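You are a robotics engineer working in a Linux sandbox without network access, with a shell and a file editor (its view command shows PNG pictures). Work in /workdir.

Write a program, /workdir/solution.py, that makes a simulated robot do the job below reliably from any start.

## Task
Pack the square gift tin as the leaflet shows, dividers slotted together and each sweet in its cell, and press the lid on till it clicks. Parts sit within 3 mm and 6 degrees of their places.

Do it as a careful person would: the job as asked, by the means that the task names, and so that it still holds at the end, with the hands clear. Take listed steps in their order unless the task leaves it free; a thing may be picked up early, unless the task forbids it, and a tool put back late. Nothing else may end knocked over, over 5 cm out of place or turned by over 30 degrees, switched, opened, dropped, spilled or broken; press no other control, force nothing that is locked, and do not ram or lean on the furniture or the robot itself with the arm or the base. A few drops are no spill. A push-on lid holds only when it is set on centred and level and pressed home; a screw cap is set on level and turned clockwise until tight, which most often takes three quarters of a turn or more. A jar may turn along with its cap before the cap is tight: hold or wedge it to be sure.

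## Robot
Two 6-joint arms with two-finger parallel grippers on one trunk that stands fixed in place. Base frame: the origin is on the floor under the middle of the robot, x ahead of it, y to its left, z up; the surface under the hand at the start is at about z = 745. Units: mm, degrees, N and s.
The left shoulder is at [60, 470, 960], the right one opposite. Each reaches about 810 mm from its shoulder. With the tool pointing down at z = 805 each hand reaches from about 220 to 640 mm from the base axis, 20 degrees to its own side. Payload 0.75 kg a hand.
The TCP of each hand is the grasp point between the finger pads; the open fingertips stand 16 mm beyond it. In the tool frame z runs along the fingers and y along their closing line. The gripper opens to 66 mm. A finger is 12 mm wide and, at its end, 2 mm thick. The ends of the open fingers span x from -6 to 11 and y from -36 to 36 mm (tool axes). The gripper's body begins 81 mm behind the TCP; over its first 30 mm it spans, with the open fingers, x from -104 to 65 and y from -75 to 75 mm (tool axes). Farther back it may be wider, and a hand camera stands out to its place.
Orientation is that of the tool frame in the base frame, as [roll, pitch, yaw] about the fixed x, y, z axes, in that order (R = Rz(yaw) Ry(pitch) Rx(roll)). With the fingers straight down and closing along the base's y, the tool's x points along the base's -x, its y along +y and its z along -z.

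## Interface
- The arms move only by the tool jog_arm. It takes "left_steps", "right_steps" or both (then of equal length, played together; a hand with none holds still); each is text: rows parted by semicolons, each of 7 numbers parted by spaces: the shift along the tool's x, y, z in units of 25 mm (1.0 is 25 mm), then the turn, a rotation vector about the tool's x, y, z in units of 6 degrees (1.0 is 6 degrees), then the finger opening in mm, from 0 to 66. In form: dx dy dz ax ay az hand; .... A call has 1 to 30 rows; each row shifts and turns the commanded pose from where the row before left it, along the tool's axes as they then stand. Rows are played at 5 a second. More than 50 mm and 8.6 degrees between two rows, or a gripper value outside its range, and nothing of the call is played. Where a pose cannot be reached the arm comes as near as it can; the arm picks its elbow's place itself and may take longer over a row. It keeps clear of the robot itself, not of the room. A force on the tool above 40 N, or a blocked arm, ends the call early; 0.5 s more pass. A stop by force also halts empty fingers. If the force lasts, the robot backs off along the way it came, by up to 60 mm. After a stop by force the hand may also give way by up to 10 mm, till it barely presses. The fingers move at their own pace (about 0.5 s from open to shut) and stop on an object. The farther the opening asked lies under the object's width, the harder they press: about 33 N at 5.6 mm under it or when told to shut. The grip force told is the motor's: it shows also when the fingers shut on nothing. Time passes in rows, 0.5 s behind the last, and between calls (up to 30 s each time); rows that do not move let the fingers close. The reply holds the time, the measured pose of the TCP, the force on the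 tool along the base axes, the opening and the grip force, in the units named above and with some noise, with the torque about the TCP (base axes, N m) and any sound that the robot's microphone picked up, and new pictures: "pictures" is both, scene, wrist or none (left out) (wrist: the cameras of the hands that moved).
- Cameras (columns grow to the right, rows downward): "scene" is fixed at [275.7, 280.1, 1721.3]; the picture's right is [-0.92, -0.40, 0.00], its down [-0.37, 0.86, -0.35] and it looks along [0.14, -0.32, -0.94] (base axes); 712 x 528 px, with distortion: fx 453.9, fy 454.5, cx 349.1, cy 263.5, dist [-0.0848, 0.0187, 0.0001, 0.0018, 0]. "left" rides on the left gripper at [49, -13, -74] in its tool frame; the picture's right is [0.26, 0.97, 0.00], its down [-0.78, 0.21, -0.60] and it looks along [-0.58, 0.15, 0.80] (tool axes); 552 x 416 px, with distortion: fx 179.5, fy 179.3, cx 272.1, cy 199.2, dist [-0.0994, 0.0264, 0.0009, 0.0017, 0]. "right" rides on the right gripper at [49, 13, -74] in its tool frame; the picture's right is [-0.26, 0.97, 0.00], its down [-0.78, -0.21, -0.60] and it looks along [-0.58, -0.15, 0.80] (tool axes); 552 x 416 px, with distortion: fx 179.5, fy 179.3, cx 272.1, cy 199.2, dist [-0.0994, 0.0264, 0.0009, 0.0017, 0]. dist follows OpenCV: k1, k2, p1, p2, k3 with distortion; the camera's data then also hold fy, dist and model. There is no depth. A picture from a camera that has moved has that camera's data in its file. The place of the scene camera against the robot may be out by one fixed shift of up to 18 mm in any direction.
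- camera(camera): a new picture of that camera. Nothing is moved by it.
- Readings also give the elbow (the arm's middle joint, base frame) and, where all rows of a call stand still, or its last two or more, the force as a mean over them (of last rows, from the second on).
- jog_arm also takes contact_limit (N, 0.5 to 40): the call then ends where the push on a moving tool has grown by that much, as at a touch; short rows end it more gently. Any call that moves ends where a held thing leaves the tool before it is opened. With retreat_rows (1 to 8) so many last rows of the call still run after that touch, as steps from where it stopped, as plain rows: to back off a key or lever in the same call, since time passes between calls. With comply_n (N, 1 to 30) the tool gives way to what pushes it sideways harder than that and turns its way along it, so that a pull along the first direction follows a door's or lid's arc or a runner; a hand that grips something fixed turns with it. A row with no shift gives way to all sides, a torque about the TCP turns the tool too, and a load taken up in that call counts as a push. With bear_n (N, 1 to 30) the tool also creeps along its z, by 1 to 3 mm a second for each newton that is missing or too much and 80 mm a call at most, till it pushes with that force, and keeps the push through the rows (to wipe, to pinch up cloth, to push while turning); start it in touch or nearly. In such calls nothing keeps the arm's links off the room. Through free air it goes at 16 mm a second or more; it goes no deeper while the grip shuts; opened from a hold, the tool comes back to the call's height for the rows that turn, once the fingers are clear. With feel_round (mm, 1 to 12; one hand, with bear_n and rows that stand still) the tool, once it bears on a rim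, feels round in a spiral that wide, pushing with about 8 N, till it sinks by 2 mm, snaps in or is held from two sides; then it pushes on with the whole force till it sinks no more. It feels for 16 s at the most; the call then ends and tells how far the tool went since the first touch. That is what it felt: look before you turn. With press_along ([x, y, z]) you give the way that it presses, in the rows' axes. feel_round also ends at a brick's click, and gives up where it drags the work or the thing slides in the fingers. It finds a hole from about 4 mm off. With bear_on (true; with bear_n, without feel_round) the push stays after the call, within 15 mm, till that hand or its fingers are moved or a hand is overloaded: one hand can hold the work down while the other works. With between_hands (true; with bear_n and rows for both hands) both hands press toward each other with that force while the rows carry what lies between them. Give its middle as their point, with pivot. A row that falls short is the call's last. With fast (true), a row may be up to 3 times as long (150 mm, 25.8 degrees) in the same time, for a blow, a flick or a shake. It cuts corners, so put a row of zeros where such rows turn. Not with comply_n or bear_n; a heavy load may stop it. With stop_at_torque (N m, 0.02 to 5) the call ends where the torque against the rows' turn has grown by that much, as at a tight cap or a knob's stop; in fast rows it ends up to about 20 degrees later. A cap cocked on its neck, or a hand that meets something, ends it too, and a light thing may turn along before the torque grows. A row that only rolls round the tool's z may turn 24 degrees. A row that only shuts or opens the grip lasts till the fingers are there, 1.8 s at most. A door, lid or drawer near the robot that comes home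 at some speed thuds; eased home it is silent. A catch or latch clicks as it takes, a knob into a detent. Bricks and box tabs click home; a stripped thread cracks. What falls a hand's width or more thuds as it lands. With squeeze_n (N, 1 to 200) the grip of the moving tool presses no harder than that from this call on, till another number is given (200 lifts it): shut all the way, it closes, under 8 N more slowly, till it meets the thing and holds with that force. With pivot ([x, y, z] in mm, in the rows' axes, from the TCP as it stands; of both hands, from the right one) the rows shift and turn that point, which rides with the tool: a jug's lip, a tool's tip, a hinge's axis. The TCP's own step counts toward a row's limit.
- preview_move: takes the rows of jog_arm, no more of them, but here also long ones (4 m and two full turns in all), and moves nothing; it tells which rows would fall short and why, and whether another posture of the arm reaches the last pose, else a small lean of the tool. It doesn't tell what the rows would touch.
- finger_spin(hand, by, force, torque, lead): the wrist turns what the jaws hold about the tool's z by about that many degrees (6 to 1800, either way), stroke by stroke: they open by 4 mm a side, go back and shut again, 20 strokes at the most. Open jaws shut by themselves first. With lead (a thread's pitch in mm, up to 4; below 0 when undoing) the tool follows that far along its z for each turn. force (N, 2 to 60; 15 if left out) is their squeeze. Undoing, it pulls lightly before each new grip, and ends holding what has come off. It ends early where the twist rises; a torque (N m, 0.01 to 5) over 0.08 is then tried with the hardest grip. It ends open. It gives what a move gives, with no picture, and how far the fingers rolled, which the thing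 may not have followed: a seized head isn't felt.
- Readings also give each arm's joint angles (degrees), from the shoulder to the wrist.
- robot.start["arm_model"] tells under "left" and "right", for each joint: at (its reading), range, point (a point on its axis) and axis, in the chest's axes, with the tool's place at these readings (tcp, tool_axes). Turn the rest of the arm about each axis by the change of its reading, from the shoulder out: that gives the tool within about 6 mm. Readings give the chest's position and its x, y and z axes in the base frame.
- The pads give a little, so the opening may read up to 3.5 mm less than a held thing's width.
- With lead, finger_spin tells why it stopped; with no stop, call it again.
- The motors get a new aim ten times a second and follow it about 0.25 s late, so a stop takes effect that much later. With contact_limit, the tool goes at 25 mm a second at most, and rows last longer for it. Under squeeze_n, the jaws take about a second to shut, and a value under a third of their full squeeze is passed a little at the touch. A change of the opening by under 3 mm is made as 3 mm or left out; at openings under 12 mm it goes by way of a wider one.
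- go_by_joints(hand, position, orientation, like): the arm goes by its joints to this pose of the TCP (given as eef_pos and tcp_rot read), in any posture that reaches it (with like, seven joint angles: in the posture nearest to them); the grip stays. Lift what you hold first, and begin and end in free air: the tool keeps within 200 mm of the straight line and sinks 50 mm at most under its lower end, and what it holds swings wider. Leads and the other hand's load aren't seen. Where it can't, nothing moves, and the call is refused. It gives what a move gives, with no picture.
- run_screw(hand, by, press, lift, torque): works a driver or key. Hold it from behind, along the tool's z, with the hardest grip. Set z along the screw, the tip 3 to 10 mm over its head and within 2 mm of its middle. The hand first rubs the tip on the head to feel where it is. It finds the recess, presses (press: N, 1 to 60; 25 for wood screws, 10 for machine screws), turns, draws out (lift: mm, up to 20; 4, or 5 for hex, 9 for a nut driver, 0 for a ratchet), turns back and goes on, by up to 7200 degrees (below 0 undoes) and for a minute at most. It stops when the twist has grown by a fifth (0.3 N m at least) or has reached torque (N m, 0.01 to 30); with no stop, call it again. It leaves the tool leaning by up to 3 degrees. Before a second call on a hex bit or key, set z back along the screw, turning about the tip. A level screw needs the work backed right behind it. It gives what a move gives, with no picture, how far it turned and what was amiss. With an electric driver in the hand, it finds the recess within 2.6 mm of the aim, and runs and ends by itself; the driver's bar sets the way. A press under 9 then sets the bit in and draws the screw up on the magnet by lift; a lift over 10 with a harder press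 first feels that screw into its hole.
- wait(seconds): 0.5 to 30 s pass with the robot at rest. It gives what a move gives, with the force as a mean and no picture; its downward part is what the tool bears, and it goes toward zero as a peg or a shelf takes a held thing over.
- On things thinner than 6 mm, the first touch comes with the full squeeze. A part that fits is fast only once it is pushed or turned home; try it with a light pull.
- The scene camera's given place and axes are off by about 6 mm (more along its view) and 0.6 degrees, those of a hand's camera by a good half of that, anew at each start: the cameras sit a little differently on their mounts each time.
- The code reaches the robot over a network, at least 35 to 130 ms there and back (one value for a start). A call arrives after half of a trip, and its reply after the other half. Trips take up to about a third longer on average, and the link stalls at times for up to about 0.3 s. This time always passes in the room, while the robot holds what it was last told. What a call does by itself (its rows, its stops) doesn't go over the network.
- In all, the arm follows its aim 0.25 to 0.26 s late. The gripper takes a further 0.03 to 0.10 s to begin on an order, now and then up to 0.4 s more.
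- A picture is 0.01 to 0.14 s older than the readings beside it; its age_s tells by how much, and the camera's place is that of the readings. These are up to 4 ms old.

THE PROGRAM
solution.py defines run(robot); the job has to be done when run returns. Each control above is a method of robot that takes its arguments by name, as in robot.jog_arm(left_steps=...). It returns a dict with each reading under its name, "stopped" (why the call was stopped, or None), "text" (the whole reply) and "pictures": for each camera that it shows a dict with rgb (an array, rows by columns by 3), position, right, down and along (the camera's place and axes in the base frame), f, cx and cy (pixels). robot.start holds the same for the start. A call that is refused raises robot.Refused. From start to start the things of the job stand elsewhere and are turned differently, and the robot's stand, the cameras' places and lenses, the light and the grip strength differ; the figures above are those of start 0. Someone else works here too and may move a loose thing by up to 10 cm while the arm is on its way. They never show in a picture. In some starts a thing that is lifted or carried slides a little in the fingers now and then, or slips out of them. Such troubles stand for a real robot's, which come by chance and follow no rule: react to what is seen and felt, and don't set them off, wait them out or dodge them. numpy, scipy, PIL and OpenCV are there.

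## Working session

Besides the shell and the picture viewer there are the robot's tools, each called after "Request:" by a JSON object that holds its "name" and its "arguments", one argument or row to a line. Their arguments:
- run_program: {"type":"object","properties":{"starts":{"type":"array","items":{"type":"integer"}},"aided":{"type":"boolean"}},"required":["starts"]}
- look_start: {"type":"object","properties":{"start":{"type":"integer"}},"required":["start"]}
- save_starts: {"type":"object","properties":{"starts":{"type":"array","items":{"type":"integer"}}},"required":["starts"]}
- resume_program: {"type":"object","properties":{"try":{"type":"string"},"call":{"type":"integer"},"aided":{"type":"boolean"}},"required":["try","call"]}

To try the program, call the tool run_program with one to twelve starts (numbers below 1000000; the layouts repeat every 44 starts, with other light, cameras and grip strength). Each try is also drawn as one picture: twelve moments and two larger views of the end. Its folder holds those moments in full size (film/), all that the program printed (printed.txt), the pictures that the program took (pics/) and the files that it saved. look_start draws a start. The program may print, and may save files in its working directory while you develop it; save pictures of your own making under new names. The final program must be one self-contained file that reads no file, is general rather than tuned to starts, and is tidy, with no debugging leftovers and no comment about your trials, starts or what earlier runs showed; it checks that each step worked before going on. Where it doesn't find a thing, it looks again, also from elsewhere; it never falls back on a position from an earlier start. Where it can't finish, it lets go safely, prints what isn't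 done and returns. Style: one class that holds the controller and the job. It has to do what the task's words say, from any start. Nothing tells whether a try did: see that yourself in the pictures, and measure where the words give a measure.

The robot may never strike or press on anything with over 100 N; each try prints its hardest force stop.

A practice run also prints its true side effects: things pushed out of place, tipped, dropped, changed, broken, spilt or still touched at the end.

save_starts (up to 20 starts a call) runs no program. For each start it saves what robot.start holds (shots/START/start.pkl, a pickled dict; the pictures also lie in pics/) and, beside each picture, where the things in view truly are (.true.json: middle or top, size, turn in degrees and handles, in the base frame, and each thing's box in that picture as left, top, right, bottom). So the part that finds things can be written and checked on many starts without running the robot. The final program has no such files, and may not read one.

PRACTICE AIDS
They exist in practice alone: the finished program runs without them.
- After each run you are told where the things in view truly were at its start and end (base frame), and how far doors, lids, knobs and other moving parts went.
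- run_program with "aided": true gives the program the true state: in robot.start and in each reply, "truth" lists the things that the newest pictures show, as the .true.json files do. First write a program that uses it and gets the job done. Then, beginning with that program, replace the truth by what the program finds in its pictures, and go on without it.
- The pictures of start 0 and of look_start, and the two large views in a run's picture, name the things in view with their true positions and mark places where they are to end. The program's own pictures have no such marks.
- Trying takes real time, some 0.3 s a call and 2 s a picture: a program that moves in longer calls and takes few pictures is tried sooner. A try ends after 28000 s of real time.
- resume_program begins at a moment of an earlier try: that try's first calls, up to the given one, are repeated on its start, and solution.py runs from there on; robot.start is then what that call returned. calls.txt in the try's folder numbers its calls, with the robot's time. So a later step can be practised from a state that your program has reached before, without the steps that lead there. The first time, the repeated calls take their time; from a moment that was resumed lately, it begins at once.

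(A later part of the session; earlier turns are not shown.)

Request:
{"name": "run_program", "arguments": {
  "starts": [32,33,34,35,36,37,38,39,40,41,42,43]
}}

```text
start 32: the program ran to its end; ended at 1499 s after 812 calls; force stops 0; side effects: none; picture: runs/037_start32/film.png
truly, at the start (base frame, mm): square gift tin middle [545.0, -46.0, 772.0], turned 175.0 degrees; card divider middle [280.0, 141.0, 767.0], turned -94.0 degrees; card divider middle [320.0, 138.0, 767.0], turned -94.0 degrees; card divider middle [360.0, 135.0, 767.0], turned -94.0 degrees; card divider middle [400.0, 132.0, 767.0], turned -94.0 degrees; pecan fudge square middle [351.0, -253.0, 762.0], turned -102.0 degrees; pecan fudge square middle [406.0, -350.0, 762.0], turned -95.0 degrees; pecan fudge square middle [478.0, -264.0, 762.0], turned -88.0 degrees; pecan fudge square middle [467.0, -384.0, 762.0], turned -102.0 degrees; snowball cookie middle [345.0, -313.0, 765.0], turned -95.0 degrees; snowball cookie middle [412.0, -287.0, 765.0], turned -88.0 degrees; snowball cookie middle [473.0, -324.0, 765.0], turned -102.0 degrees; snowball cookie middle [534.0, -362.0, 765.0], turned -95.0 degrees; blondie square middle [340.0, -372.0, 758.0], turned -88.0 degrees; blondie square middle [539.0, -298.0, 758.0], turned -102.0 degrees; square tin lid middle [543.0, 292.0, 767.0], turned 93.0 degrees
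truly, at the end (base frame, mm): square gift tin middle [512.0, 27.0, 772.0], turned -180.0 degrees; card divider middle [512.0, 57.0, 763.0], turned 0.0 degrees; card divider middle [512.0, -3.0, 763.0], turned -180.0 degrees; card divider middle [542.0, 27.0, 763.0], turned -90.0 degrees; card divider middle [482.0, 27.0, 763.0], turned -90.0 degrees; pecan fudge square middle [351.0, -253.0, 762.0], turned -102.0 degrees; pecan fudge square middle [406.0, -350.0, 762.0], turned -95.0 degrees; pecan fudge square middle [572.0, 87.0, 762.0], turned 177.0 degrees; pecan fudge square middle [452.0, 86.0, 762.0], turned -178.0 degrees; snowball cookie middle [345.0, -313.0, 765.0], turned -95.0 degrees; snowball cookie middle [412.0, -287.0, 765.0], turned -88.0 degrees; snowball cookie middle [473.0, -324.0, 765.0], turned -102.0 degrees; snowball cookie middle [534.0, -362.0, 765.0], turned -95.0 degrees; blondie square middle [511.0, 27.0, 776.0], turned 89.0 degrees; blondie square middle [512.0, 27.0, 758.0], turned -90.0 degrees; square tin lid middle [543.0, 292.0, 767.0], turned 93.0 degrees
Trying again: the tin is not where it was.
Trying again: no fitting fudge is within reach.
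Trying again: no fitting fudge is within reach.
Trying again: no fitting fudge is within reach.
Trying again: no fitting fudge is within reach.
Trying again: no fitting fudge is within reach.
Trying again: no fitting fudge is within reach.
Not done: fudge, fudge, snowball, snowball, snowball, snowball, lid (no fitting fudge is within reach).

start 33: the program ran to its end; ended at 1513 s after 799 calls; force stops 0; side effects: none; picture: runs/037_start33/film.png
truly, at the start (base frame, mm): square gift tin middle [585.0, 73.0, 772.0], turned -88.0 degrees; card divider middle [413.0, 261.0, 767.0], turned -78.0 degrees; card divider middle [452.0, 269.0, 767.0], turned -78.0 degrees; card divider middle [491.0, 277.0, 767.0], turned -78.0 degrees; card divider middle [530.0, 285.0, 767.0], turned -78.0 degrees; pecan fudge square middle [416.0, -118.0, 762.0], turned -94.0 degrees; pecan fudge square middle [484.0, -207.0, 762.0], turned -87.0 degrees; pecan fudge square middle [544.0, -112.0, 762.0], turned -80.0 degrees; pecan fudge square middle [549.0, -232.0, 762.0], turned -94.0 degrees; snowball cookie middle [419.0, -178.0, 765.0], turned -87.0 degrees; snowball cookie middle [481.0, -143.0, 765.0], turned -80.0 degrees; snowball cookie middle [547.0, -172.0, 765.0], turned -94.0 degrees; snowball cookie middle [612.0, -201.0, 765.0], turned -87.0 degrees; blondie square middle [421.0, -238.0, 758.0], turned -80.0 degrees; blondie square middle [609.0, -137.0, 758.0], turned -94.0 degrees; square tin lid middle [675.0, 318.0, 767.0], turned -90.0 degrees
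truly, at the end (base frame, mm): square gift tin middle [415.0, 42.0, 772.0], turned -87.0 degrees; square tin lid middle [415.0, 42.0, 808.0], turned -87.0 degrees; green gumdrop middle [462.0, 606.0, 770.0], turned -90.0 degrees; divider holder middle [472.0, 273.0, 753.0], turned -78.0 degrees; red gumdrop middle [522.0, 606.0, 770.0], turned -90.0 degrees; lollipop middle [582.0, 612.0, 781.0], turned -90.0 degrees; yellow gumdrop middle [492.0, 654.0, 770.0], turned -90.0 degrees; candy board middle [562.0, 630.0, 754.0], turned -90.0 degrees; oblong serving dish middle [515.0, -173.0, 750.0], turned -87.0 degrees; lollipop middle [647.0, 612.0, 781.0], turned -90.0 degrees; peppermint stick middle [614.0, 655.0, 768.0], turned -90.0 degrees; green tree cookie middle [502.0, 750.0, 788.0], turned -90.0 degrees; green tree cookie middle [552.0, 750.0, 788.0], turned -90.0 degrees
The tin is packed and its lid has clicked.

start 34: the program ran to its end; ended at 1357 s after 734 calls; force stops 0; side effects: none; picture: runs/037_start34/film.png
truly, at the start (base frame, mm): square gift tin middle [464.0, -58.0, 772.0], turned -72.0 degrees; card divider middle [382.0, 205.0, 767.0], turned -95.0 degrees; card divider middle [422.0, 201.0, 767.0], turned -95.0 degrees; card divider middle [462.0, 198.0, 767.0], turned -95.0 degrees; card divider middle [502.0, 195.0, 767.0], turned -95.0 degrees; pecan fudge square middle [410.0, -290.0, 762.0], turned -86.0 degrees; pecan fudge square middle [490.0, -368.0, 762.0], turned -79.0 degrees; pecan fudge square middle [535.0, -265.0, 762.0], turned -72.0 degrees; pecan fudge square middle [559.0, -383.0, 762.0], turned -86.0 degrees; snowball cookie middle [421.0, -349.0, 765.0], turned -79.0 degrees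; snowball cookie middle [478.0, -305.0, 765.0], turned -72.0 degrees; snowball cookie middle [547.0, -324.0, 765.0], turned -86.0 degrees; snowball cookie middle [616.0, -343.0, 765.0], turned -79.0 degrees; blondie square middle [433.0, -408.0, 758.0], turned -72.0 degrees; blondie square middle [603.0, -280.0, 758.0], turned -86.0 degrees; square tin lid middle [710.0, 326.0, 767.0], turned -147.0 degrees
truly, at the end (base frame, mm): square gift tin middle [403.0, -1.0, 772.0], turned -91.0 degrees; square tin lid middle [403.0, -1.0, 808.0], turned 179.0 degrees; green gumdrop middle [462.0, 506.0, 770.0], turned -90.0 degrees; red gumdrop middle [522.0, 506.0, 770.0], turned -90.0 degrees; yellow gumdrop middle [492.0, 554.0, 770.0], turned -90.0 degrees; lollipop middle [582.0, 512.0, 781.0], turned -90.0 degrees; oblong serving dish middle [516.0, -330.0, 750.0], turned -79.0 degrees; candy board middle [562.0, 530.0, 754.0], turned -90.0 degrees; divider holder middle [441.0, 200.0, 753.0], turned -95.0 degrees; green tree cookie middle [502.0, 650.0, 788.0], turned -90.0 degrees; lollipop middle [647.0, 512.0, 781.0], turned -90.0 degrees; peppermint stick middle [614.0, 555.0, 768.0], turned -90.0 degrees; green tree cookie middle [552.0, 650.0, 788.0], turned -90.0 degrees; white tree cookie middle [602.0, 650.0, 796.0], turned -90.0 degrees; short slotted holder middle [577.0, 650.0, 753.0], turned -90.0 degrees; white tree cookie middle [652.0, 650.0, 796.0], turned -90.0 degrees
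The tin is packed and its lid has clicked.

start 35: the program ran to its end; ended at 1427 s after 774 calls; force stops 0; side effects: none; picture: runs/037_start35/film.png
truly, at the start (base frame, mm): 
truly, at the end (base frame, mm): square gift tin middle [386.0, 21.0, 772.0], turned -179.0 degrees; square tin lid middle [386.0, 21.0, 808.0], turned -89.0 degrees; green gumdrop middle [412.0, 556.0, 770.0], turned -90.0 degrees; divider holder middle [404.0, 288.0, 753.0], turned -110.0 degrees; red gumdrop middle [472.0, 556.0, 770.0], turned -90.0 degrees; lollipop middle [532.0, 562.0, 781.0], turned -90.0 degrees; yellow gumdrop middle [442.0, 604.0, 770.0], turned -90.0 degrees; oblong serving dish middle [500.0, -286.0, 750.0], turned -78.0 degrees; candy board middle [512.0, 580.0, 754.0], turned -90.0 degrees; lollipop middle [597.0, 562.0, 781.0], turned -90.0 degrees; peppermint stick middle [564.0, 605.0, 768.0], turned -90.0 degrees; green tree cookie middle [452.0, 700.0, 788.0], turned -90.0 degrees; green tree cookie middle [502.0, 700.0, 788.0], turned -90.0 degrees; white tree cookie middle [552.0, 700.0, 796.0], turned -90.0 degrees; short slotted holder middle [527.0, 700.0, 753.0], turned -90.0 degrees; white tree cookie middle [602.0, 700.0, 796.0], turned -90.0 degrees
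The tin is packed and its lid has clicked.

start 36: the program ran to its end; ended at 1238 s after 672 calls; force stops 0; side effects: none; picture: runs/037_start36/film.png
truly, at the start (base frame, mm): square gift tin middle [488.0, 0.0, 772.0], turned 80.0 degrees; card divider middle [302.0, 234.0, 767.0], turned -66.0 degrees; card divider middle [338.0, 251.0, 767.0], turned -66.0 degrees; card divider middle [375.0, 267.0, 767.0], turned -66.0 degrees; card divider middle [412.0, 283.0, 767.0], turned -66.0 degrees; pecan fudge square middle [384.0, -246.0, 762.0], turned -89.0 degrees; pecan fudge square middle [460.0, -328.0, 762.0], turned -82.0 degrees; pecan fudge square middle [510.0, -228.0, 762.0], turned -75.0 degrees; pecan fudge square middle [527.0, -346.0, 762.0], turned -89.0 degrees; snowball cookie middle [392.0, -305.0, 765.0], turned -82.0 degrees; snowball cookie middle [451.0, -265.0, 765.0], turned -75.0 degrees; snowball cookie middle [519.0, -287.0, 765.0], turned -89.0 degrees; snowball cookie middle [587.0, -310.0, 765.0], turned -82.0 degrees; blondie square middle [401.0, -365.0, 758.0], turned -75.0 degrees; blondie square middle [578.0, -246.0, 758.0], turned -89.0 degrees; square tin lid middle [614.0, 260.0, 767.0], turned -91.0 degrees
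truly, at the end (base frame, mm): square gift tin middle [329.0, -6.0, 772.0], turned 89.0 degrees; square tin lid middle [329.0, -6.0, 808.0], turned -91.0 degrees; green gumdrop middle [362.0, 506.0, 770.0], turned -90.0 degrees; lollipop middle [482.0, 512.0, 781.0], turned -90.0 degrees; red gumdrop middle [422.0, 506.0, 770.0], turned -90.0 degrees; yellow gumdrop middle [392.0, 554.0, 770.0], turned -90.0 degrees; lollipop middle [547.0, 512.0, 781.0], turned -90.0 degrees; candy board middle [462.0, 530.0, 754.0], turned -90.0 degrees; divider holder middle [357.0, 259.0, 753.0], turned -66.0 degrees; peppermint stick middle [514.0, 555.0, 768.0], turned -90.0 degrees; green tree cookie middle [402.0, 650.0, 788.0], turned -90.0 degrees; oblong serving dish middle [487.0, -292.0, 750.0], turned -82.0 degrees; green tree cookie middle [452.0, 650.0, 788.0], turned -90.0 degrees; white tree cookie middle [502.0, 650.0, 796.0], turned -90.0 degrees; short slotted holder middle [477.0, 650.0, 753.0], turned -90.0 degrees; white tree cookie middle [552.0, 650.0, 796.0], turned -90.0 degrees
The tin is packed and its lid has clicked.

start 37: the program ran to its end; ended at 1571 s after 872 calls; force stops 0; side effects: none; picture: runs/037_start37/film.png
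truly, at the start (base frame, mm): square gift tin middle [529.0, 2.0, 772.0], turned -86.0 degrees; card divider middle [388.0, 319.0, 767.0], turned -91.0 degrees; card divider middle [428.0, 318.0, 767.0], turned -91.0 degrees; card divider middle [468.0, 318.0, 767.0], turned -91.0 degrees; card divider middle [508.0, 317.0, 767.0], turned -91.0 degrees; pecan fudge square middle [483.0, -212.0, 762.0], turned -107.0 degrees; pecan fudge square middle [531.0, -313.0, 762.0], turned -100.0 degrees; pecan fudge square middle [610.0, -233.0, 762.0], turned -93.0 degrees; pecan fudge square middle [590.0, -352.0, 762.0], turned -107.0 degrees; snowball cookie middle [473.0, -271.0, 765.0], turned -100.0 degrees; snowball cookie middle [542.0, -250.0, 765.0], turned -93.0 degrees; snowball cookie middle [600.0, -292.0, 765.0], turned -107.0 degrees; snowball cookie middle [657.0, -335.0, 765.0], turned -100.0 degrees; blondie square middle [464.0, -330.0, 758.0], turned -93.0 degrees; blondie square middle [668.0, -271.0, 758.0], turned -107.0 degrees; square tin lid middle [667.0, 287.0, 767.0], turned -93.0 degrees
truly, at the end (base frame, mm): square gift tin middle [413.0, 30.0, 772.0], turned -89.0 degrees; square tin lid middle [413.0, 30.0, 808.0], turned -89.0 degrees; green gumdrop middle [462.0, 556.0, 770.0], turned -90.0 degrees; divider holder middle [446.0, 318.0, 753.0], turned -91.0 degrees; red gumdrop middle [522.0, 556.0, 770.0], turned -90.0 degrees; yellow gumdrop middle [492.0, 604.0, 770.0], turned -90.0 degrees; lollipop middle [582.0, 562.0, 781.0], turned -90.0 degrees; candy board middle [562.0, 580.0, 754.0], turned -90.0 degrees; oblong serving dish middle [568.0, -287.0, 750.0], turned -100.0 degrees; lollipop middle [647.0, 562.0, 781.0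], turned -90.0 degrees; green tree cookie middle [502.0, 700.0, 788.0], turned -90.0 degrees; peppermint stick middle [614.0, 605.0, 768.0], turned -90.0 degrees; green tree cookie middle [552.0, 700.0, 788.0], turned -90.0 degrees; white tree cookie middle [602.0, 700.0, 796.0], turned -90.0 degrees; short slotted holder middle [577.0, 700.0, 753.0], turned -90.0 degrees
Trying again: the fudge is not where it was.
The tin is packed and its lid has clicked.

start 38: the program ran to its end; ended at 1272 s after 702 calls; force stops 0; side effects: none; picture: runs/037_start38/film.png
truly, at the start (base frame, mm): square gift tin middle [520.0, -9.0, 772.0], turned -33.0 degrees; card divider middle [306.0, 284.0, 767.0], turned -105.0 degrees; card divider middle [344.0, 273.0, 767.0], turned -105.0 degrees; card divider middle [383.0, 263.0, 767.0], turned -105.0 degrees; card divider middle [422.0, 253.0, 767.0], turned -105.0 degrees; pecan fudge square middle [339.0, -270.0, 762.0], turned -95.0 degrees; pecan fudge square middle [406.0, -359.0, 762.0], turned -88.0 degrees; pecan fudge square middle [467.0, -265.0, 762.0], turned -81.0 degrees; pecan fudge square middle [471.0, -385.0, 762.0], turned -95.0 degrees; snowball cookie middle [341.0, -330.0, 765.0], turned -88.0 degrees; snowball cookie middle [404.0, -295.0, 765.0], turned -81.0 degrees; snowball cookie middle [469.0, -325.0, 765.0], turned -95.0 degrees; snowball cookie middle [534.0, -355.0, 765.0], turned -88.0 degrees; blondie square middle [343.0, -389.0, 758.0], turned -81.0 degrees; blondie square middle [532.0, -291.0, 758.0], turned -95.0 degrees; square tin lid middle [621.0, 270.0, 767.0], turned -178.0 degrees
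truly, at the end (base frame, mm): square gift tin middle [333.0, -8.0, 772.0], turned 0.0 degrees; square tin lid middle [333.0, -8.0, 808.0], turned 180.0 degrees; green gumdrop middle [362.0, 506.0, 770.0], turned -90.0 degrees; lollipop middle [482.0, 512.0, 781.0], turned -90.0 degrees; red gumdrop middle [422.0, 506.0, 770.0], turned -90.0 degrees; yellow gumdrop middle [392.0, 554.0, 770.0], turned -90.0 degrees; oblong serving dish middle [437.0, -326.0, 750.0], turned -88.0 degrees; lollipop middle [547.0, 512.0, 781.0], turned -90.0 degrees; candy board middle [462.0, 530.0, 754.0], turned -90.0 degrees; divider holder middle [363.0, 269.0, 753.0], turned -105.0 degrees; peppermint stick middle [514.0, 555.0, 768.0], turned -90.0 degrees; green tree cookie middle [402.0, 650.0, 788.0], turned -90.0 degrees; green tree cookie middle [452.0, 650.0, 788.0], turned -90.0 degrees; white tree cookie middle [502.0, 650.0, 796.0], turned -90.0 degrees; short slotted holder middle [477.0, 650.0, 753.0], turned -90.0 degrees; white tree cookie middle [552.0, 650.0, 796.0], turned -90.0 degrees
The tin is packed and its lid has clicked.

start 39: the program ran to its end; ended at 1375 s after 739 calls; force stops 0; side effects: none; picture: runs/037_start39/film.png
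truly, at the start (base frame, mm): 
truly, at the end (base frame, mm): square gift tin middle [346.0, -1.0, 772.0], turned -90.0 degrees; square tin lid middle [346.0, -1.0, 808.0], turned 90.0 degrees; divider holder middle [354.0, 316.0, 753.0], turned -104.0 degrees; green gumdrop middle [362.0, 606.0, 770.0], turned -90.0 degrees; lollipop middle [482.0, 612.0, 781.0], turned -90.0 degrees; red gumdrop middle [422.0, 606.0, 770.0], turned -90.0 degrees; yellow gumdrop middle [392.0, 654.0, 770.0], turned -90.0 degrees; lollipop middle [547.0, 612.0, 781.0], turned -90.0 degrees; candy board middle [462.0, 630.0, 754.0], turned -90.0 degrees; oblong serving dish middle [508.0, -232.0, 750.0], turned -82.0 degrees; peppermint stick middle [514.0, 655.0, 768.0], turned -90.0 degrees; green tree cookie middle [402.0, 750.0, 788.0], turned -90.0 degrees; green tree cookie middle [452.0, 750.0, 788.0], turned -90.0 degrees; white tree cookie middle [502.0, 750.0, 796.0], turned -90.0 degrees; short slotted holder middle [477.0, 750.0, 753.0], turned -90.0 degrees; white tree cookie middle [552.0, 750.0, 796.0], turned -90.0 degrees
Trying again: the lid is not where it was.
The tin is packed and its lid has clicked.

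start 40: the program ran to its end; ended at 1283 s after 700 calls; force stops 0; side effects: none; picture: runs/037_start40/film.png
truly, at the start (base frame, mm): square gift tin middle [488.0, -91.0, 772.0], turned -174.0 degrees; card divider middle [412.0, 194.0, 767.0], turned -93.0 degrees; card divider middle [452.0, 192.0, 767.0], turned -93.0 degrees; card divider middle [492.0, 190.0, 767.0], turned -93.0 degrees; card divider middle [532.0, 188.0, 767.0], turned -93.0 degrees; pecan fudge square middle [487.0, -264.0, 762.0], turned -99.0 degrees; pecan fudge square middle [549.0, -357.0, 762.0], turned -92.0 degrees; pecan fudge square middle [615.0, -267.0, 762.0], turned -85.0 degrees; pecan fudge square middle [612.0, -387.0, 762.0], turned -99.0 degrees; snowball cookie middle [485.0, -324.0, 765.0], turned -92.0 degrees; snowball cookie middle [550.0, -294.0, 765.0], turned -85.0 degrees; snowball cookie middle [613.0, -327.0, 765.0], turned -99.0 degrees; snowball cookie middle [676.0, -361.0, 765.0], turned -92.0 degrees; blondie square middle [484.0, -384.0, 758.0], turned -85.0 degrees; blondie square middle [678.0, -297.0, 758.0], turned -99.0 degrees; square tin lid middle [667.0, 230.0, 767.0], turned -90.0 degrees
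truly, at the end (base frame, mm): square gift tin middle [412.0, -2.0, 772.0], turned -180.0 degrees; square tin lid middle [412.0, -2.0, 808.0], turned -90.0 degrees; green gumdrop middle [462.0, 506.0, 770.0], turned -90.0 degrees; red gumdrop middle [522.0, 506.0, 770.0], turned -90.0 degrees; yellow gumdrop middle [492.0, 554.0, 770.0], turned -90.0 degrees; lollipop middle [582.0, 512.0, 781.0], turned -90.0 degrees; candy board middle [562.0, 530.0, 754.0], turned -90.0 degrees; green tree cookie middle [502.0, 650.0, 788.0], turned -90.0 degrees; oblong serving dish middle [581.0, -326.0, 750.0], turned -92.0 degrees; lollipop middle [647.0, 512.0, 781.0], turned -90.0 degrees; divider holder middle [471.0, 192.0, 753.0], turned -94.0 degrees; peppermint stick middle [614.0, 555.0, 768.0], turned -90.0 degrees; green tree cookie middle [552.0, 650.0, 788.0], turned -90.0 degrees; white tree cookie middle [602.0, 650.0, 796.0], turned -90.0 degrees; short slotted holder middle [577.0, 650.0, 753.0], turned -90.0 degrees; white tree cookie middle [652.0, 650.0, 796.0], turned -90.0 degrees
Trying again: the tin is not where it was.
The tin is packed and its lid has clicked.

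start 41: the program ran to its end; ended at 1333 s after 712 calls; force stops 0; side effects: none; picture: runs/037_start41/film.png
truly, at the start (base frame, mm): square gift tin middle [486.0, 94.0, 772.0], turned -119.0 degrees; card divider middle [314.0, 363.0, 767.0], turned -93.0 degrees; card divider middle [354.0, 361.0, 767.0], turned -93.0 degrees; card divider middle [394.0, 359.0, 767.0], turned -93.0 degrees; card divider middle [433.0, 357.0, 767.0], turned -93.0 degrees; pecan fudge square middle [365.0, -197.0, 762.0], turned -73.0 degrees; pecan fudge square middle [460.0, -255.0, 762.0], turned -66.0 degrees; pecan fudge square middle [482.0, -145.0, 762.0], turned -59.0 degrees; pecan fudge square middle [530.0, -255.0, 762.0], turned -73.0 degrees; snowball cookie middle [389.0, -252.0, 765.0], turned -66.0 degrees; snowball cookie middle [434.0, -197.0, 765.0], turned -59.0 degrees; snowball cookie middle [506.0, -200.0, 765.0], turned -73.0 degrees; snowball cookie middle [577.0, -204.0, 765.0], turned -66.0 degrees; blondie square middle [413.0, -307.0, 758.0], turned -59.0 degrees; blondie square middle [552.0, -145.0, 758.0], turned -73.0 degrees; square tin lid middle [604.0, 423.0, 767.0], turned -36.0 degrees
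truly, at the end (base frame, mm): square gift tin middle [338.0, 14.0, 772.0], turned -89.0 degrees; square tin lid middle [338.0, 14.0, 808.0], turned -88.0 degrees; divider holder middle [372.0, 360.0, 753.0], turned -92.0 degrees; green gumdrop middle [362.0, 606.0, 770.0], turned -90.0 degrees; lollipop middle [482.0, 612.0, 781.0], turned -90.0 degrees; red gumdrop middle [422.0, 606.0, 770.0], turned -90.0 degrees; yellow gumdrop middle [392.0, 654.0, 770.0], turned -90.0 degrees; lollipop middle [547.0, 612.0, 781.0], turned -90.0 degrees; candy board middle [462.0, 630.0, 754.0], turned -90.0 degrees; oblong serving dish middle [477.0, -213.0, 750.0], turned -66.0 degrees; peppermint stick middle [514.0, 655.0, 768.0], turned -90.0 degrees; green tree cookie middle [402.0, 750.0, 788.0], turned -90.0 degrees; green tree cookie middle [452.0, 750.0, 788.0], turned -90.0 degrees; white tree cookie middle [502.0, 750.0, 796.0], turned -90.0 degrees; short slotted holder middle [477.0, 750.0, 753.0], turned -90.0 degrees; white tree cookie middle [552.0, 750.0, 796.0], turned -90.0 degrees
The tin is packed and its lid has clicked.

start 42: the program ran to its end; ended at 1321 s after 695 calls; force stops 0; side effects: none; picture: runs/037_start42/film.png
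truly, at the start (base frame, mm): square gift tin middle [501.0, 4.0, 772.0], turned 97.0 degrees; card divider middle [372.0, 242.0, 767.0], turned -99.0 degrees; card divider middle [412.0, 235.0, 767.0], turned -99.0 degrees; card divider middle [451.0, 228.0, 767.0], turned -99.0 degrees; card divider middle [491.0, 222.0, 767.0], turned -99.0 degrees; pecan fudge square middle [409.0, -279.0, 762.0], turned -78.0 degrees; pecan fudge square middle [499.0, -346.0, 762.0], turned -71.0 degrees; pecan fudge square middle [531.0, -238.0, 762.0], turned -64.0 degrees; pecan fudge square middle [569.0, -352.0, 762.0], turned -78.0 degrees; snowball cookie middle [428.0, -336.0, 765.0], turned -71.0 degrees; snowball cookie middle [479.0, -285.0, 765.0], turned -64.0 degrees; snowball cookie middle [550.0, -295.0, 765.0], turned -78.0 degrees; snowball cookie middle [621.0, -305.0, 765.0], turned -71.0 degrees; blondie square middle [448.0, -393.0, 758.0], turned -64.0 degrees; blondie square middle [600.0, -244.0, 758.0], turned -78.0 degrees; square tin lid middle [668.0, 274.0, 767.0], turned 5.0 degrees
truly, at the end (base frame, mm): square gift tin middle [374.0, 19.0, 772.0], turned 91.0 degrees; square tin lid middle [374.0, 19.0, 808.0], turned 1.0 degrees; green gumdrop middle [412.0, 506.0, 770.0], turned -90.0 degrees; red gumdrop middle [472.0, 506.0, 770.0], turned -90.0 degrees; yellow gumdrop middle [442.0, 554.0, 770.0], turned -90.0 degrees; lollipop middle [532.0, 512.0, 781.0], turned -90.0 degrees; candy board middle [512.0, 530.0, 754.0], turned -90.0 degrees; oblong serving dish middle [519.0, -305.0, 750.0], turned -71.0 degrees; lollipop middle [597.0, 512.0, 781.0], turned -90.0 degrees; divider holder middle [431.0, 232.0, 753.0], turned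 -100.0 degrees; green tree cookie middle [452.0, 650.0, 788.0], turned -90.0 degrees; peppermint stick middle [564.0, 555.0, 768.0], turned -90.0 degrees; green tree cookie middle [502.0, 650.0, 788.0], turned -90.0 degrees; white tree cookie middle [552.0, 650.0, 796.0], turned -90.0 degrees; short slotted holder middle [527.0, 650.0, 753.0], turned -90.0 degrees; white tree cookie middle [602.0, 650.0, 796.0], turned -90.0 degrees
The tin is packed and its lid has clicked.

start 43: the program ran to its end; ended at 1373 s after 752 calls; force stops 0; side effects: none; picture: runs/037_start43/film.png
truly, at the start (base frame, mm): square gift tin middle [530.0, -42.0, 772.0], turned 98.0 degrees; card divider middle [302.0, 228.0, 767.0], turned -98.0 degrees; card divider middle [341.0, 222.0, 767.0], turned -98.0 degrees; card divider middle [381.0, 217.0, 767.0], turned -98.0 degrees; card divider middle [420.0, 212.0, 767.0], turned -98.0 degrees; pecan fudge square middle [376.0, -226.0, 762.0], turned -104.0 degrees; pecan fudge square middle [428.0, -325.0, 762.0], turned -97.0 degrees; pecan fudge square middle [503.0, -242.0, 762.0], turned -90.0 degrees; pecan fudge square middle [488.0, -361.0, 762.0], turned -104.0 degrees; snowball cookie middle [368.0, -286.0, 765.0], turned -97.0 degrees; snowball cookie middle [436.0, -262.0, 765.0], turned -90.0 degrees; snowball cookie middle [495.0, -301.0, 765.0], turned -104.0 degrees; snowball cookie middle [555.0, -341.0, 765.0], turned -97.0 degrees; blondie square middle [361.0, -345.0, 758.0], turned -90.0 degrees; blondie square middle [563.0, -277.0, 758.0], turned -104.0 degrees; square tin lid middle [555.0, 266.0, 767.0], turned -91.0 degrees
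truly, at the end (base frame, mm): square gift tin middle [331.0, -6.0, 772.0], turned 90.0 degrees; square tin lid middle [331.0, -6.0, 808.0], turned -90.0 degrees; green gumdrop middle [362.0, 506.0, 770.0], turned -90.0 degrees; lollipop middle [482.0, 512.0, 781.0], turned -90.0 degrees; red gumdrop middle [422.0, 506.0, 770.0], turned -90.0 degrees; yellow gumdrop middle [392.0, 554.0, 770.0], turned -90.0 degrees; lollipop middle [547.0, 512.0, 781.0], turned -90.0 degrees; candy board middle [462.0, 530.0, 754.0], turned -90.0 degrees; peppermint stick middle [514.0, 555.0, 768.0], turned -90.0 degrees; oblong serving dish middle [464.0, -297.0, 750.0], turned -97.0 degrees; green tree cookie middle [402.0, 650.0, 788.0], turned -90.0 degrees; divider holder middle [360.0, 220.0, 753.0], turned -98.0 degrees; green tree cookie middle [452.0, 650.0, 788.0], turned -90.0 degrees; white tree cookie middle [502.0, 650.0, 796.0], turned -90.0 degrees; short slotted holder middle [477.0, 650.0, 753.0], turned -90.0 degrees; white tree cookie middle [552.0, 650.0, 796.0], turned -90.0 degrees
Trying again: the right arm's move ended early (stopped in row 6 (right hand): the held thing left the tool; the commanded pose is now the measured one).
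The tin is packed and its lid has clicked.
```

```bash
cd /workdir && ls && cat src/c_plan*
```

```text
__pycache__
bias.py
build.sh
cal1.pkl
cal1.py
cal2.pkl
cal2.py
cal3.pkl
cal3.py
cal4.py
cal5.pkl
cal5.py
cal6.py
chk.py
ct.py
drops.pkl
dv.py
ed.py
ev.py
exp
final_037.py
fr.py
fr2.py
fr3.py
fr4.py
hist.py
hist2.py
lay.py
lg.sh
lid.py
mont.py
ms.py
mt.py
pics
pk.py
pk.sh
pl.py
rs.sh
runs
rv.py
rv2.py
sh.py
shots
solution.py
sq.py
src
src_026
src_028
src_030
src_031
src_035
src_037
src_stray
st.py
st2.py
start0
sv.py
t1.py
t10.py
t11.py
t12.py
t13.py
t14.py
t15.py
t16.py
t17.py
t18.py
t19.py
t2.py
t20.py
t21.py
t22.py
t23.py
t24.py
t3.py
t4.py
t5.py
t6.py
t7.py
t8.py
t9.py
tr.sh
tt.py
v
vt.py
zv.py


# ---------------------------------------------------------------------------------- planning

# How each thing is held: height of the hold over its foot, how far the fingertips reach beyond the
# hold, its width there, how much wider the fingers come down, and the squeeze (soft food dents from 7 N on).
HOLDS = {"tin": SimpleNamespace(height=38.0, depth=0.0, width=2.5, room=16.0, squeeze=200),
         "lid": SimpleNamespace(height=36.0, depth=9.0, width=27.0, room=16.0, squeeze=200),
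         "card": SimpleNamespace(height=14.0, depth=0.0, width=2.4, room=16.0, squeeze=200),
         "blondie": SimpleNamespace(height=9.5, depth=0.0, width=32.0, room=10.0, squeeze=3),
         "fudge": SimpleNamespace(height=13.0, depth=0.0, width=29.0, room=10.0, squeeze=3),
         "snowball": SimpleNamespace(height=16.0, depth=4.0, width=32.0, room=11.0, squeeze=3)}
LET_GO = 4.0                        # by so much the fingers open in a cell
HOVER = TABLE + TIN_TOP + 16.0      # a carried thing's foot stays this high
FINGER_ENDS = corners((-1.3, 8.9, 0, 0.6, 15.7)), corners((-15.9, 17, 4.1, 19.1, -25))
HAND_BODY = corners((-28, 28, -75, 75, -81), (-104, 65, -26, 26, -81), (45, 60, -25, 25, -68),
                    (-112, 40, -26, 26, -145), (-45, 45, -45, 45, -220))
HAND = np.r_[HAND_BODY, corners((-6, 11, -20, 20, 16))]
DIRECTIONS = np.array([(turn("z", around) @ turn("y", slant))[:3, 2]
                       for around in range(0, 360, 15) for slant in range(30, 151, 20)])


def clearance(points, others):
    """The width of the gap between two convex clouds of points."""
    return ((points @ DIRECTIONS.T).min(0) - (others @ DIRECTIONS.T).max(0)).max()


def reachable(side, pose):
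    wrist = pose[:3, 3] - WRIST * pose[:3, 2]
    if not 230 < np.linalg.norm(wrist - shoulder(side)) < REACH or pose[0, 3] < 245:
        return False
    q = joints_for(side, pose)
    return abs(q[3]) < 95 and 16 < q[4] < 118 and abs(q[5]) < 155


def within_reach(side, pose, bend=22):
    """The pose, leaned outward about the fingertips as far as it takes to keep the elbow so far bent."""
    tip = carry(pose, TIP)
    pivot = shift(*tip) @ turn("z", bearing(side, tip))
    for lean in range(0, 40, 2):
        leaned = pivot @ turn("y", -lean) @ inverse(pivot) @ pose
        if joints_for(side, leaned)[2] > bend:
            break
    return leaned


def lookout(side, x, y, way):
    """A tool pose whose camera sees that spot of the table from so far, clear of the fingers."""
    outward = bearing(side, (x, y))
    for lean in range(-4, 60, 4):
        pose = shift(x, y, TABLE) @ turn("z", outward) @ turn("y", 180 - lean) @ shift(0.14 * way - 49, 0, 74 - way)
        pose = shift(z=max(0, CLEAR - carry(pose, TIP)[2])) @ pose
        if reachable(side, pose):
            return pose
    return None


def viewpoints(side, camera, mount, things, other=None):
    """Tool poses from which the shut hand's camera measures these things well, best first.

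    Each thing is (kind, pose, doubt, solids that hide it, solids that look like it). The poses
    keep clear of the leaflet and of the other hand, if that is given as a cloud of points.
    """
    random = np.random.default_rng(1)
    middle = things[0][1][:3, 3] * (1, 1, 0) + (0, 0, TABLE + TIN_TOP)
    found = []
    for _ in range(9000):
        swing, lean, spin, way, across, up = random.uniform((-70, 0, -150, 160, -42, 12), (70, 44, 150, 330, 42, 40))
        tool = turn("z", bearing(side, middle) + swing) @ turn("y", 180 - lean) @ turn("z", spin)
        sight = tool @ mount @ turn("x", up) @ turn("y", across)
        tool = shift(*middle - carry(sight, (0, 0, way))) @ tool
        hand = carry(tool, HAND)
        if hand[:, 2].min() < CLEAR or hand[:, 0].max() > max(590, middle[0] + 130) or not reachable(side, tool):
            continue
        if other is not None and (clearance(hand, other) < 45 or SIGN[side] * (hand - other.mean(0))[:, 1].mean() < 60):
            continue
        view = SimpleNamespace(**{**vars(camera), "pose": tool @ mount, "hands": gripper(tool, 0)})
        worth = 0.0
        for kind, pose, doubt, solids, alike in things:
            edges = visible_edges(view, kind, pose, solids, alike)
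            motion = np.concatenate([np.zeros((1, 6))] + [part.motion for part in edges])
            worth += np.linalg.slogdet(motion.T @ motion + np.diag(1 / np.square(doubt)))[1] + 2 * math.log(len(motion))
        found.append((worth, tool))
        if len(found) == 300:
            break
    if not found:
        raise RuntimeError(f"the {side} hand has no place to look from")
    return [tool for _, tool in sorted(found, key=lambda item: -item[0])]


def varied(side, poses, count, known):
    """Picks the poses whose joint angles differ most from each other and from the known ones."""
    joints = np.array([joints_for(side, pose) for pose in poses])
    weights, chosen, known = (2, 1, 1, 1, 1, 0.5), [], list(known)
    for _ in range(count):
        index = distance.cdist(joints * weights, np.array(known) * weights).min(1).argmax() if known else 0
        known.append(joints[index])
        chosen.append(poses[index])
    return chosen


def fingers_at(tool, gap, z):
    """The corners (x, y) of the fingers at a height."""
    low, high = (np.concatenate([carry(frame, end) for frame in finger_frames(tool, gap)]) for end in FINGER_ENDS)
    return (low + (high - low) * ((z - low[:, 2:]) / (high - low)[:, 2:]))[:, :2]


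def finger_room(tool, gap):
    """Least distance of the fingers from the rim and from the dividers, which give a little; in the tin's frame."""
    cell = CELL * np.round(carry(tool, TIP)[:2] / CELL)
    return min(TIN_IN - np.abs(fingers_at(tool, gap, TIN_TOP)).max(),
               SLOT - np.abs(fingers_at(tool, gap, GRID_TOP) - cell).max())


def cover(kind):
    """How far the fingertips reach down over a thing that they hold."""
    return (KNOB_TOP if kind == "lid" else SIZE[kind][2]) - HOLDS[kind].height + HOLDS[kind].depth


def grips(kind):
    """Ways to hold a thing: a cost, and the tool's pose in the thing's frame."""
    hold = HOLDS[kind]
    spots = {"tin": [((x / 40) ** 2, shift(x, y)) for x in (-50, -25, 0, 25, 50) for y in (-91.2, 91.2)],
             "lid": [(0, turn("z", yaw)) for yaw in range(0, 90, 15)],
             "card": [(0, shift()), (15, shift(-48))]}.get(kind, [(0, shift())])
    for (cost, spot), lean in itertools.product(spots, range(-20, 41 if kind == "lid" else 33, 4)):
        yield cost + (lean / 10) ** 2, spot @ shift(z=hold.height) @ pointing_down(0, lean) @ shift(z=hold.depth)


def inside(pose, tin, height=math.inf):
    """Whether a pose lies within the tin's walls and under that height."""
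    return np.all(np.abs(carry(inverse(tin), pose[:3, 3])) < (TIN_IN, TIN_IN, height))


def in_cell(kind, pose, tin):
    return kind in SWEETS and inside(pose, tin)


def stances(kind, pose, tin):
    """The turns in which a symmetric thing may be taken or put; in a cell it may be tipped off the wall."""
    rolls = (0, -3, 3, -6, 6) if in_cell(kind, pose, tin) and apart(pose, tin) > SLOT else (0,)
    return [SimpleNamespace(angle=angle, cost=(roll / 6) ** 2, pose=turn("z", angle) @ tipped(kind, roll))
            for angle in range(0, 360, PERIOD[kind]) for roll in rolls]


def tipped(kind, roll):
    """A thing rolled about its middle and raised to stand on its lower edge."""
    _, width, height = np.divide(SIZE[kind], 2)
    return shift(z=height + width * abs(math.sin(math.radians(roll)))) @ turn("x", roll) @ shift(z=-height)


def strain(side, kind, pose, grip, tin):
    """What it costs a hand to hold a thing at this pose, infinite where it cannot."""
    tool = pose @ grip
    if not (reachable(side, tool) and reachable(side, shift(z=max(20, HOVER - pose[2, 3])) @ tool)):
        return math.inf
    near_tin = apart(pose, tin) < 230 and kind != "lid"
    if carry(tool, HAND_BODY)[:, 2].min() < TABLE + (TIN_TOP + 4 if near_tin else 30):
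        return math.inf
    q = joints_for(side, tool)
    cost = (q[5] / 110) ** 4 + (q[3] / 70) ** 2 + 4 * (30 / q[2]) ** 3 + 8 / q[4]
    if in_cell(kind, pose, tin):
        room = finger_room(inverse(tin) @ tool, HOLDS[kind].width + LET_GO)
        cost += math.inf if room < -2.5 else 0.6 * max(0, 4 - room) ** 2
    return cost


def plan(side, kind, source, target, tin):
    """The easiest way for a hand to take a thing from one pose to another; its cost is infinite if there is none.

    The tin has to end in the very heading asked for, and the fudge should, for its pecan's sake.
    """
    takes, puts = stances(kind, source, tin), stances(kind, target, tin)
    change = np.subtract.outer([take.angle for take in takes], [put.angle for put in puts])
    fine = np.where(change % {"tin": 360, "fudge": 180}.get(kind, 1), math.inf if kind == "tin" else 40, 0)
    best = SimpleNamespace(cost=math.inf)
    for cost, grip in sorted(grips(kind), key=lambda item: item[0]):
        if cost > best.cost:
            break
        first = [take.cost + strain(side, kind, source @ take.pose, grip, tin) for take in takes]
        if min(first) == math.inf:
            continue
        last = [put.cost + strain(side, kind, target @ put.pose, grip, tin) for put in puts]
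        costs = cost + np.add.outer(first, last) + fine
        if costs.min() < best.cost:
            i, j = np.unravel_index(costs.argmin(), costs.shape)
            best = SimpleNamespace(side=side, cost=costs.min(), grip=grip, take=takes[i].pose, put=puts[j].pose)
    return best


def route(kind, source, place, tin, empty_cells):
    """The first leg of the easiest way to a place in the tin: direct, or to an empty cell for a new grip."""
    def leg(side, start, stop):
        return SimpleNamespace(**vars(plan(side, kind, start, tin @ stop, tin)), stop=stop)

    ways = [leg(side, source, place) for side in OTHER]
    if kind in SWEETS and min(way.cost for way in ways) > 13:
        for cell, angle in itertools.product(empty_cells, (0, 90) if kind == "fudge" else (0,)):
            way = leg(RIGHT, source, cell @ turn("z", angle))
            way.cost += 6 + min(leg(side, tin @ way.stop, place).cost for side in OTHER)
            ways.append(way)
    return min(ways, key=lambda way: way.cost)


def border(pose, length, width):
    """Points all round a rectangle."""
    x, y = np.linspace(-length / 2, length / 2, 20), np.linspace(-width / 2, width / 2, 20)
    return carry(pose, [(a, b, 0) for a, b in [*itertools.product(x, y[[0, -1]]), *itertools.product(x[[0, -1]], y)]])


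def tin_spots(tin, obstacles, edge_x):
    """Free spots to slide the tin to, those that serve both arms best first."""
    def overhang(pose):
        return edge_x - carry(pose, corners((-TIN_OUT, TIN_OUT, -TIN_OUT, TIN_OUT, 0)))[:, 0].min()

    def room(pose):
        sides = np.abs(carry(inverse(pose), obstacles)[:, :2]).max(1).min(initial=500) - TIN_OUT
        off_leaflet = 0.5 * (tin[0, 3] - pose[0, 3]) + 8 - 0.3 * abs(pose[1, 3] - tin[1, 3])
        return np.array([sides - 14, pose[0, 3] - edge_x - 72, off_leaflet])

    def cost(pose):
        left, right = (math.hypot(*(pose[:3, 3] - shoulder(side))[:2]) for side in (LEFT, RIGHT))
        return ((max(0, left - 560) / 16) ** 2 + (max(0, right - 520) / 36) ** 2 + max(0, overhang(pose) + 5) / 8
                + (wrap(yaw_of(pose), 90) / 20) ** 2 + apart(pose, tin) / 150)

    square_up = -wrap(yaw_of(tin), 90)
    spots = [shift(x, y) @ level(tin, TABLE) @ turn("z", square_up * part)
             for x in range(-260, 1, 10) for y in range(-200, 201, 10) for part in (0, 0.5, 0.8, 1)]
    needed = np.minimum(room(tin) - 1, 0)
    for spot in sorted(spots, key=cost):
        if all(np.all(room(blend(tin, spot, part)) >= needed) for part in np.linspace(1, 0.1, 10)):
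            yield spot


def explain(sightings, mounts):
    """The joint offsets, camera mounts and places of the tin that agree best with the sightings.

    A sighting holds what one hand's camera saw of its own fingers (stay None) or of the tin during
    one of its stays at one place. Those that the others contradict are left out.
    """
    places = {seen.stay: level(seen.pose, TABLE) for seen in sightings if seen.stay is not None}
    doubt = np.array([1, 1, 1, 2.5, 2.5, 2.5, 3.5, 3.5, 3.5, 0.35, 0.35, 0.35])
    used = list(sightings)

    def model(x):
        hands = dict(zip(mounts, x[:24].reshape(2, 12) * doubt))
        return SimpleNamespace(used=used, offset={side: part[:6] for side, part in hands.items()},
                               mount={side: mounts[side] @ twist(part[6:]) for side, part in hands.items()},
                               tin={stay: places[stay] @ shift(a, b) @ turn("z", c)
                                    for stay, (a, b, c) in zip(places, x[24:].reshape(-1, 3))})

    def errors(x):
        now, parts = model(x), [x[:24], x[24:] / 100]
        for seen in used:
            pose = now.mount[seen.side] @ seen.from_camera
            if seen.stay is not None:
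                pose = inverse(now.tin[seen.stay]) @ tool_pose(seen.side, seen.joints + now.offset[seen.side]) @ pose
            parts.append(seen.weight @ untwist(pose))
        return np.concatenate(parts)

    while True:
        solution = least_squares(errors, np.zeros(24 + 3 * len(places)), method="lm", ftol=1e-4)
        misfits = np.sum(solution.fun[len(solution.x):].reshape(-1, 6) ** 2, 1)
        if misfits.max(initial=0) < 45:
            return model(solution.x)
        del used[misfits.argmax()]
```

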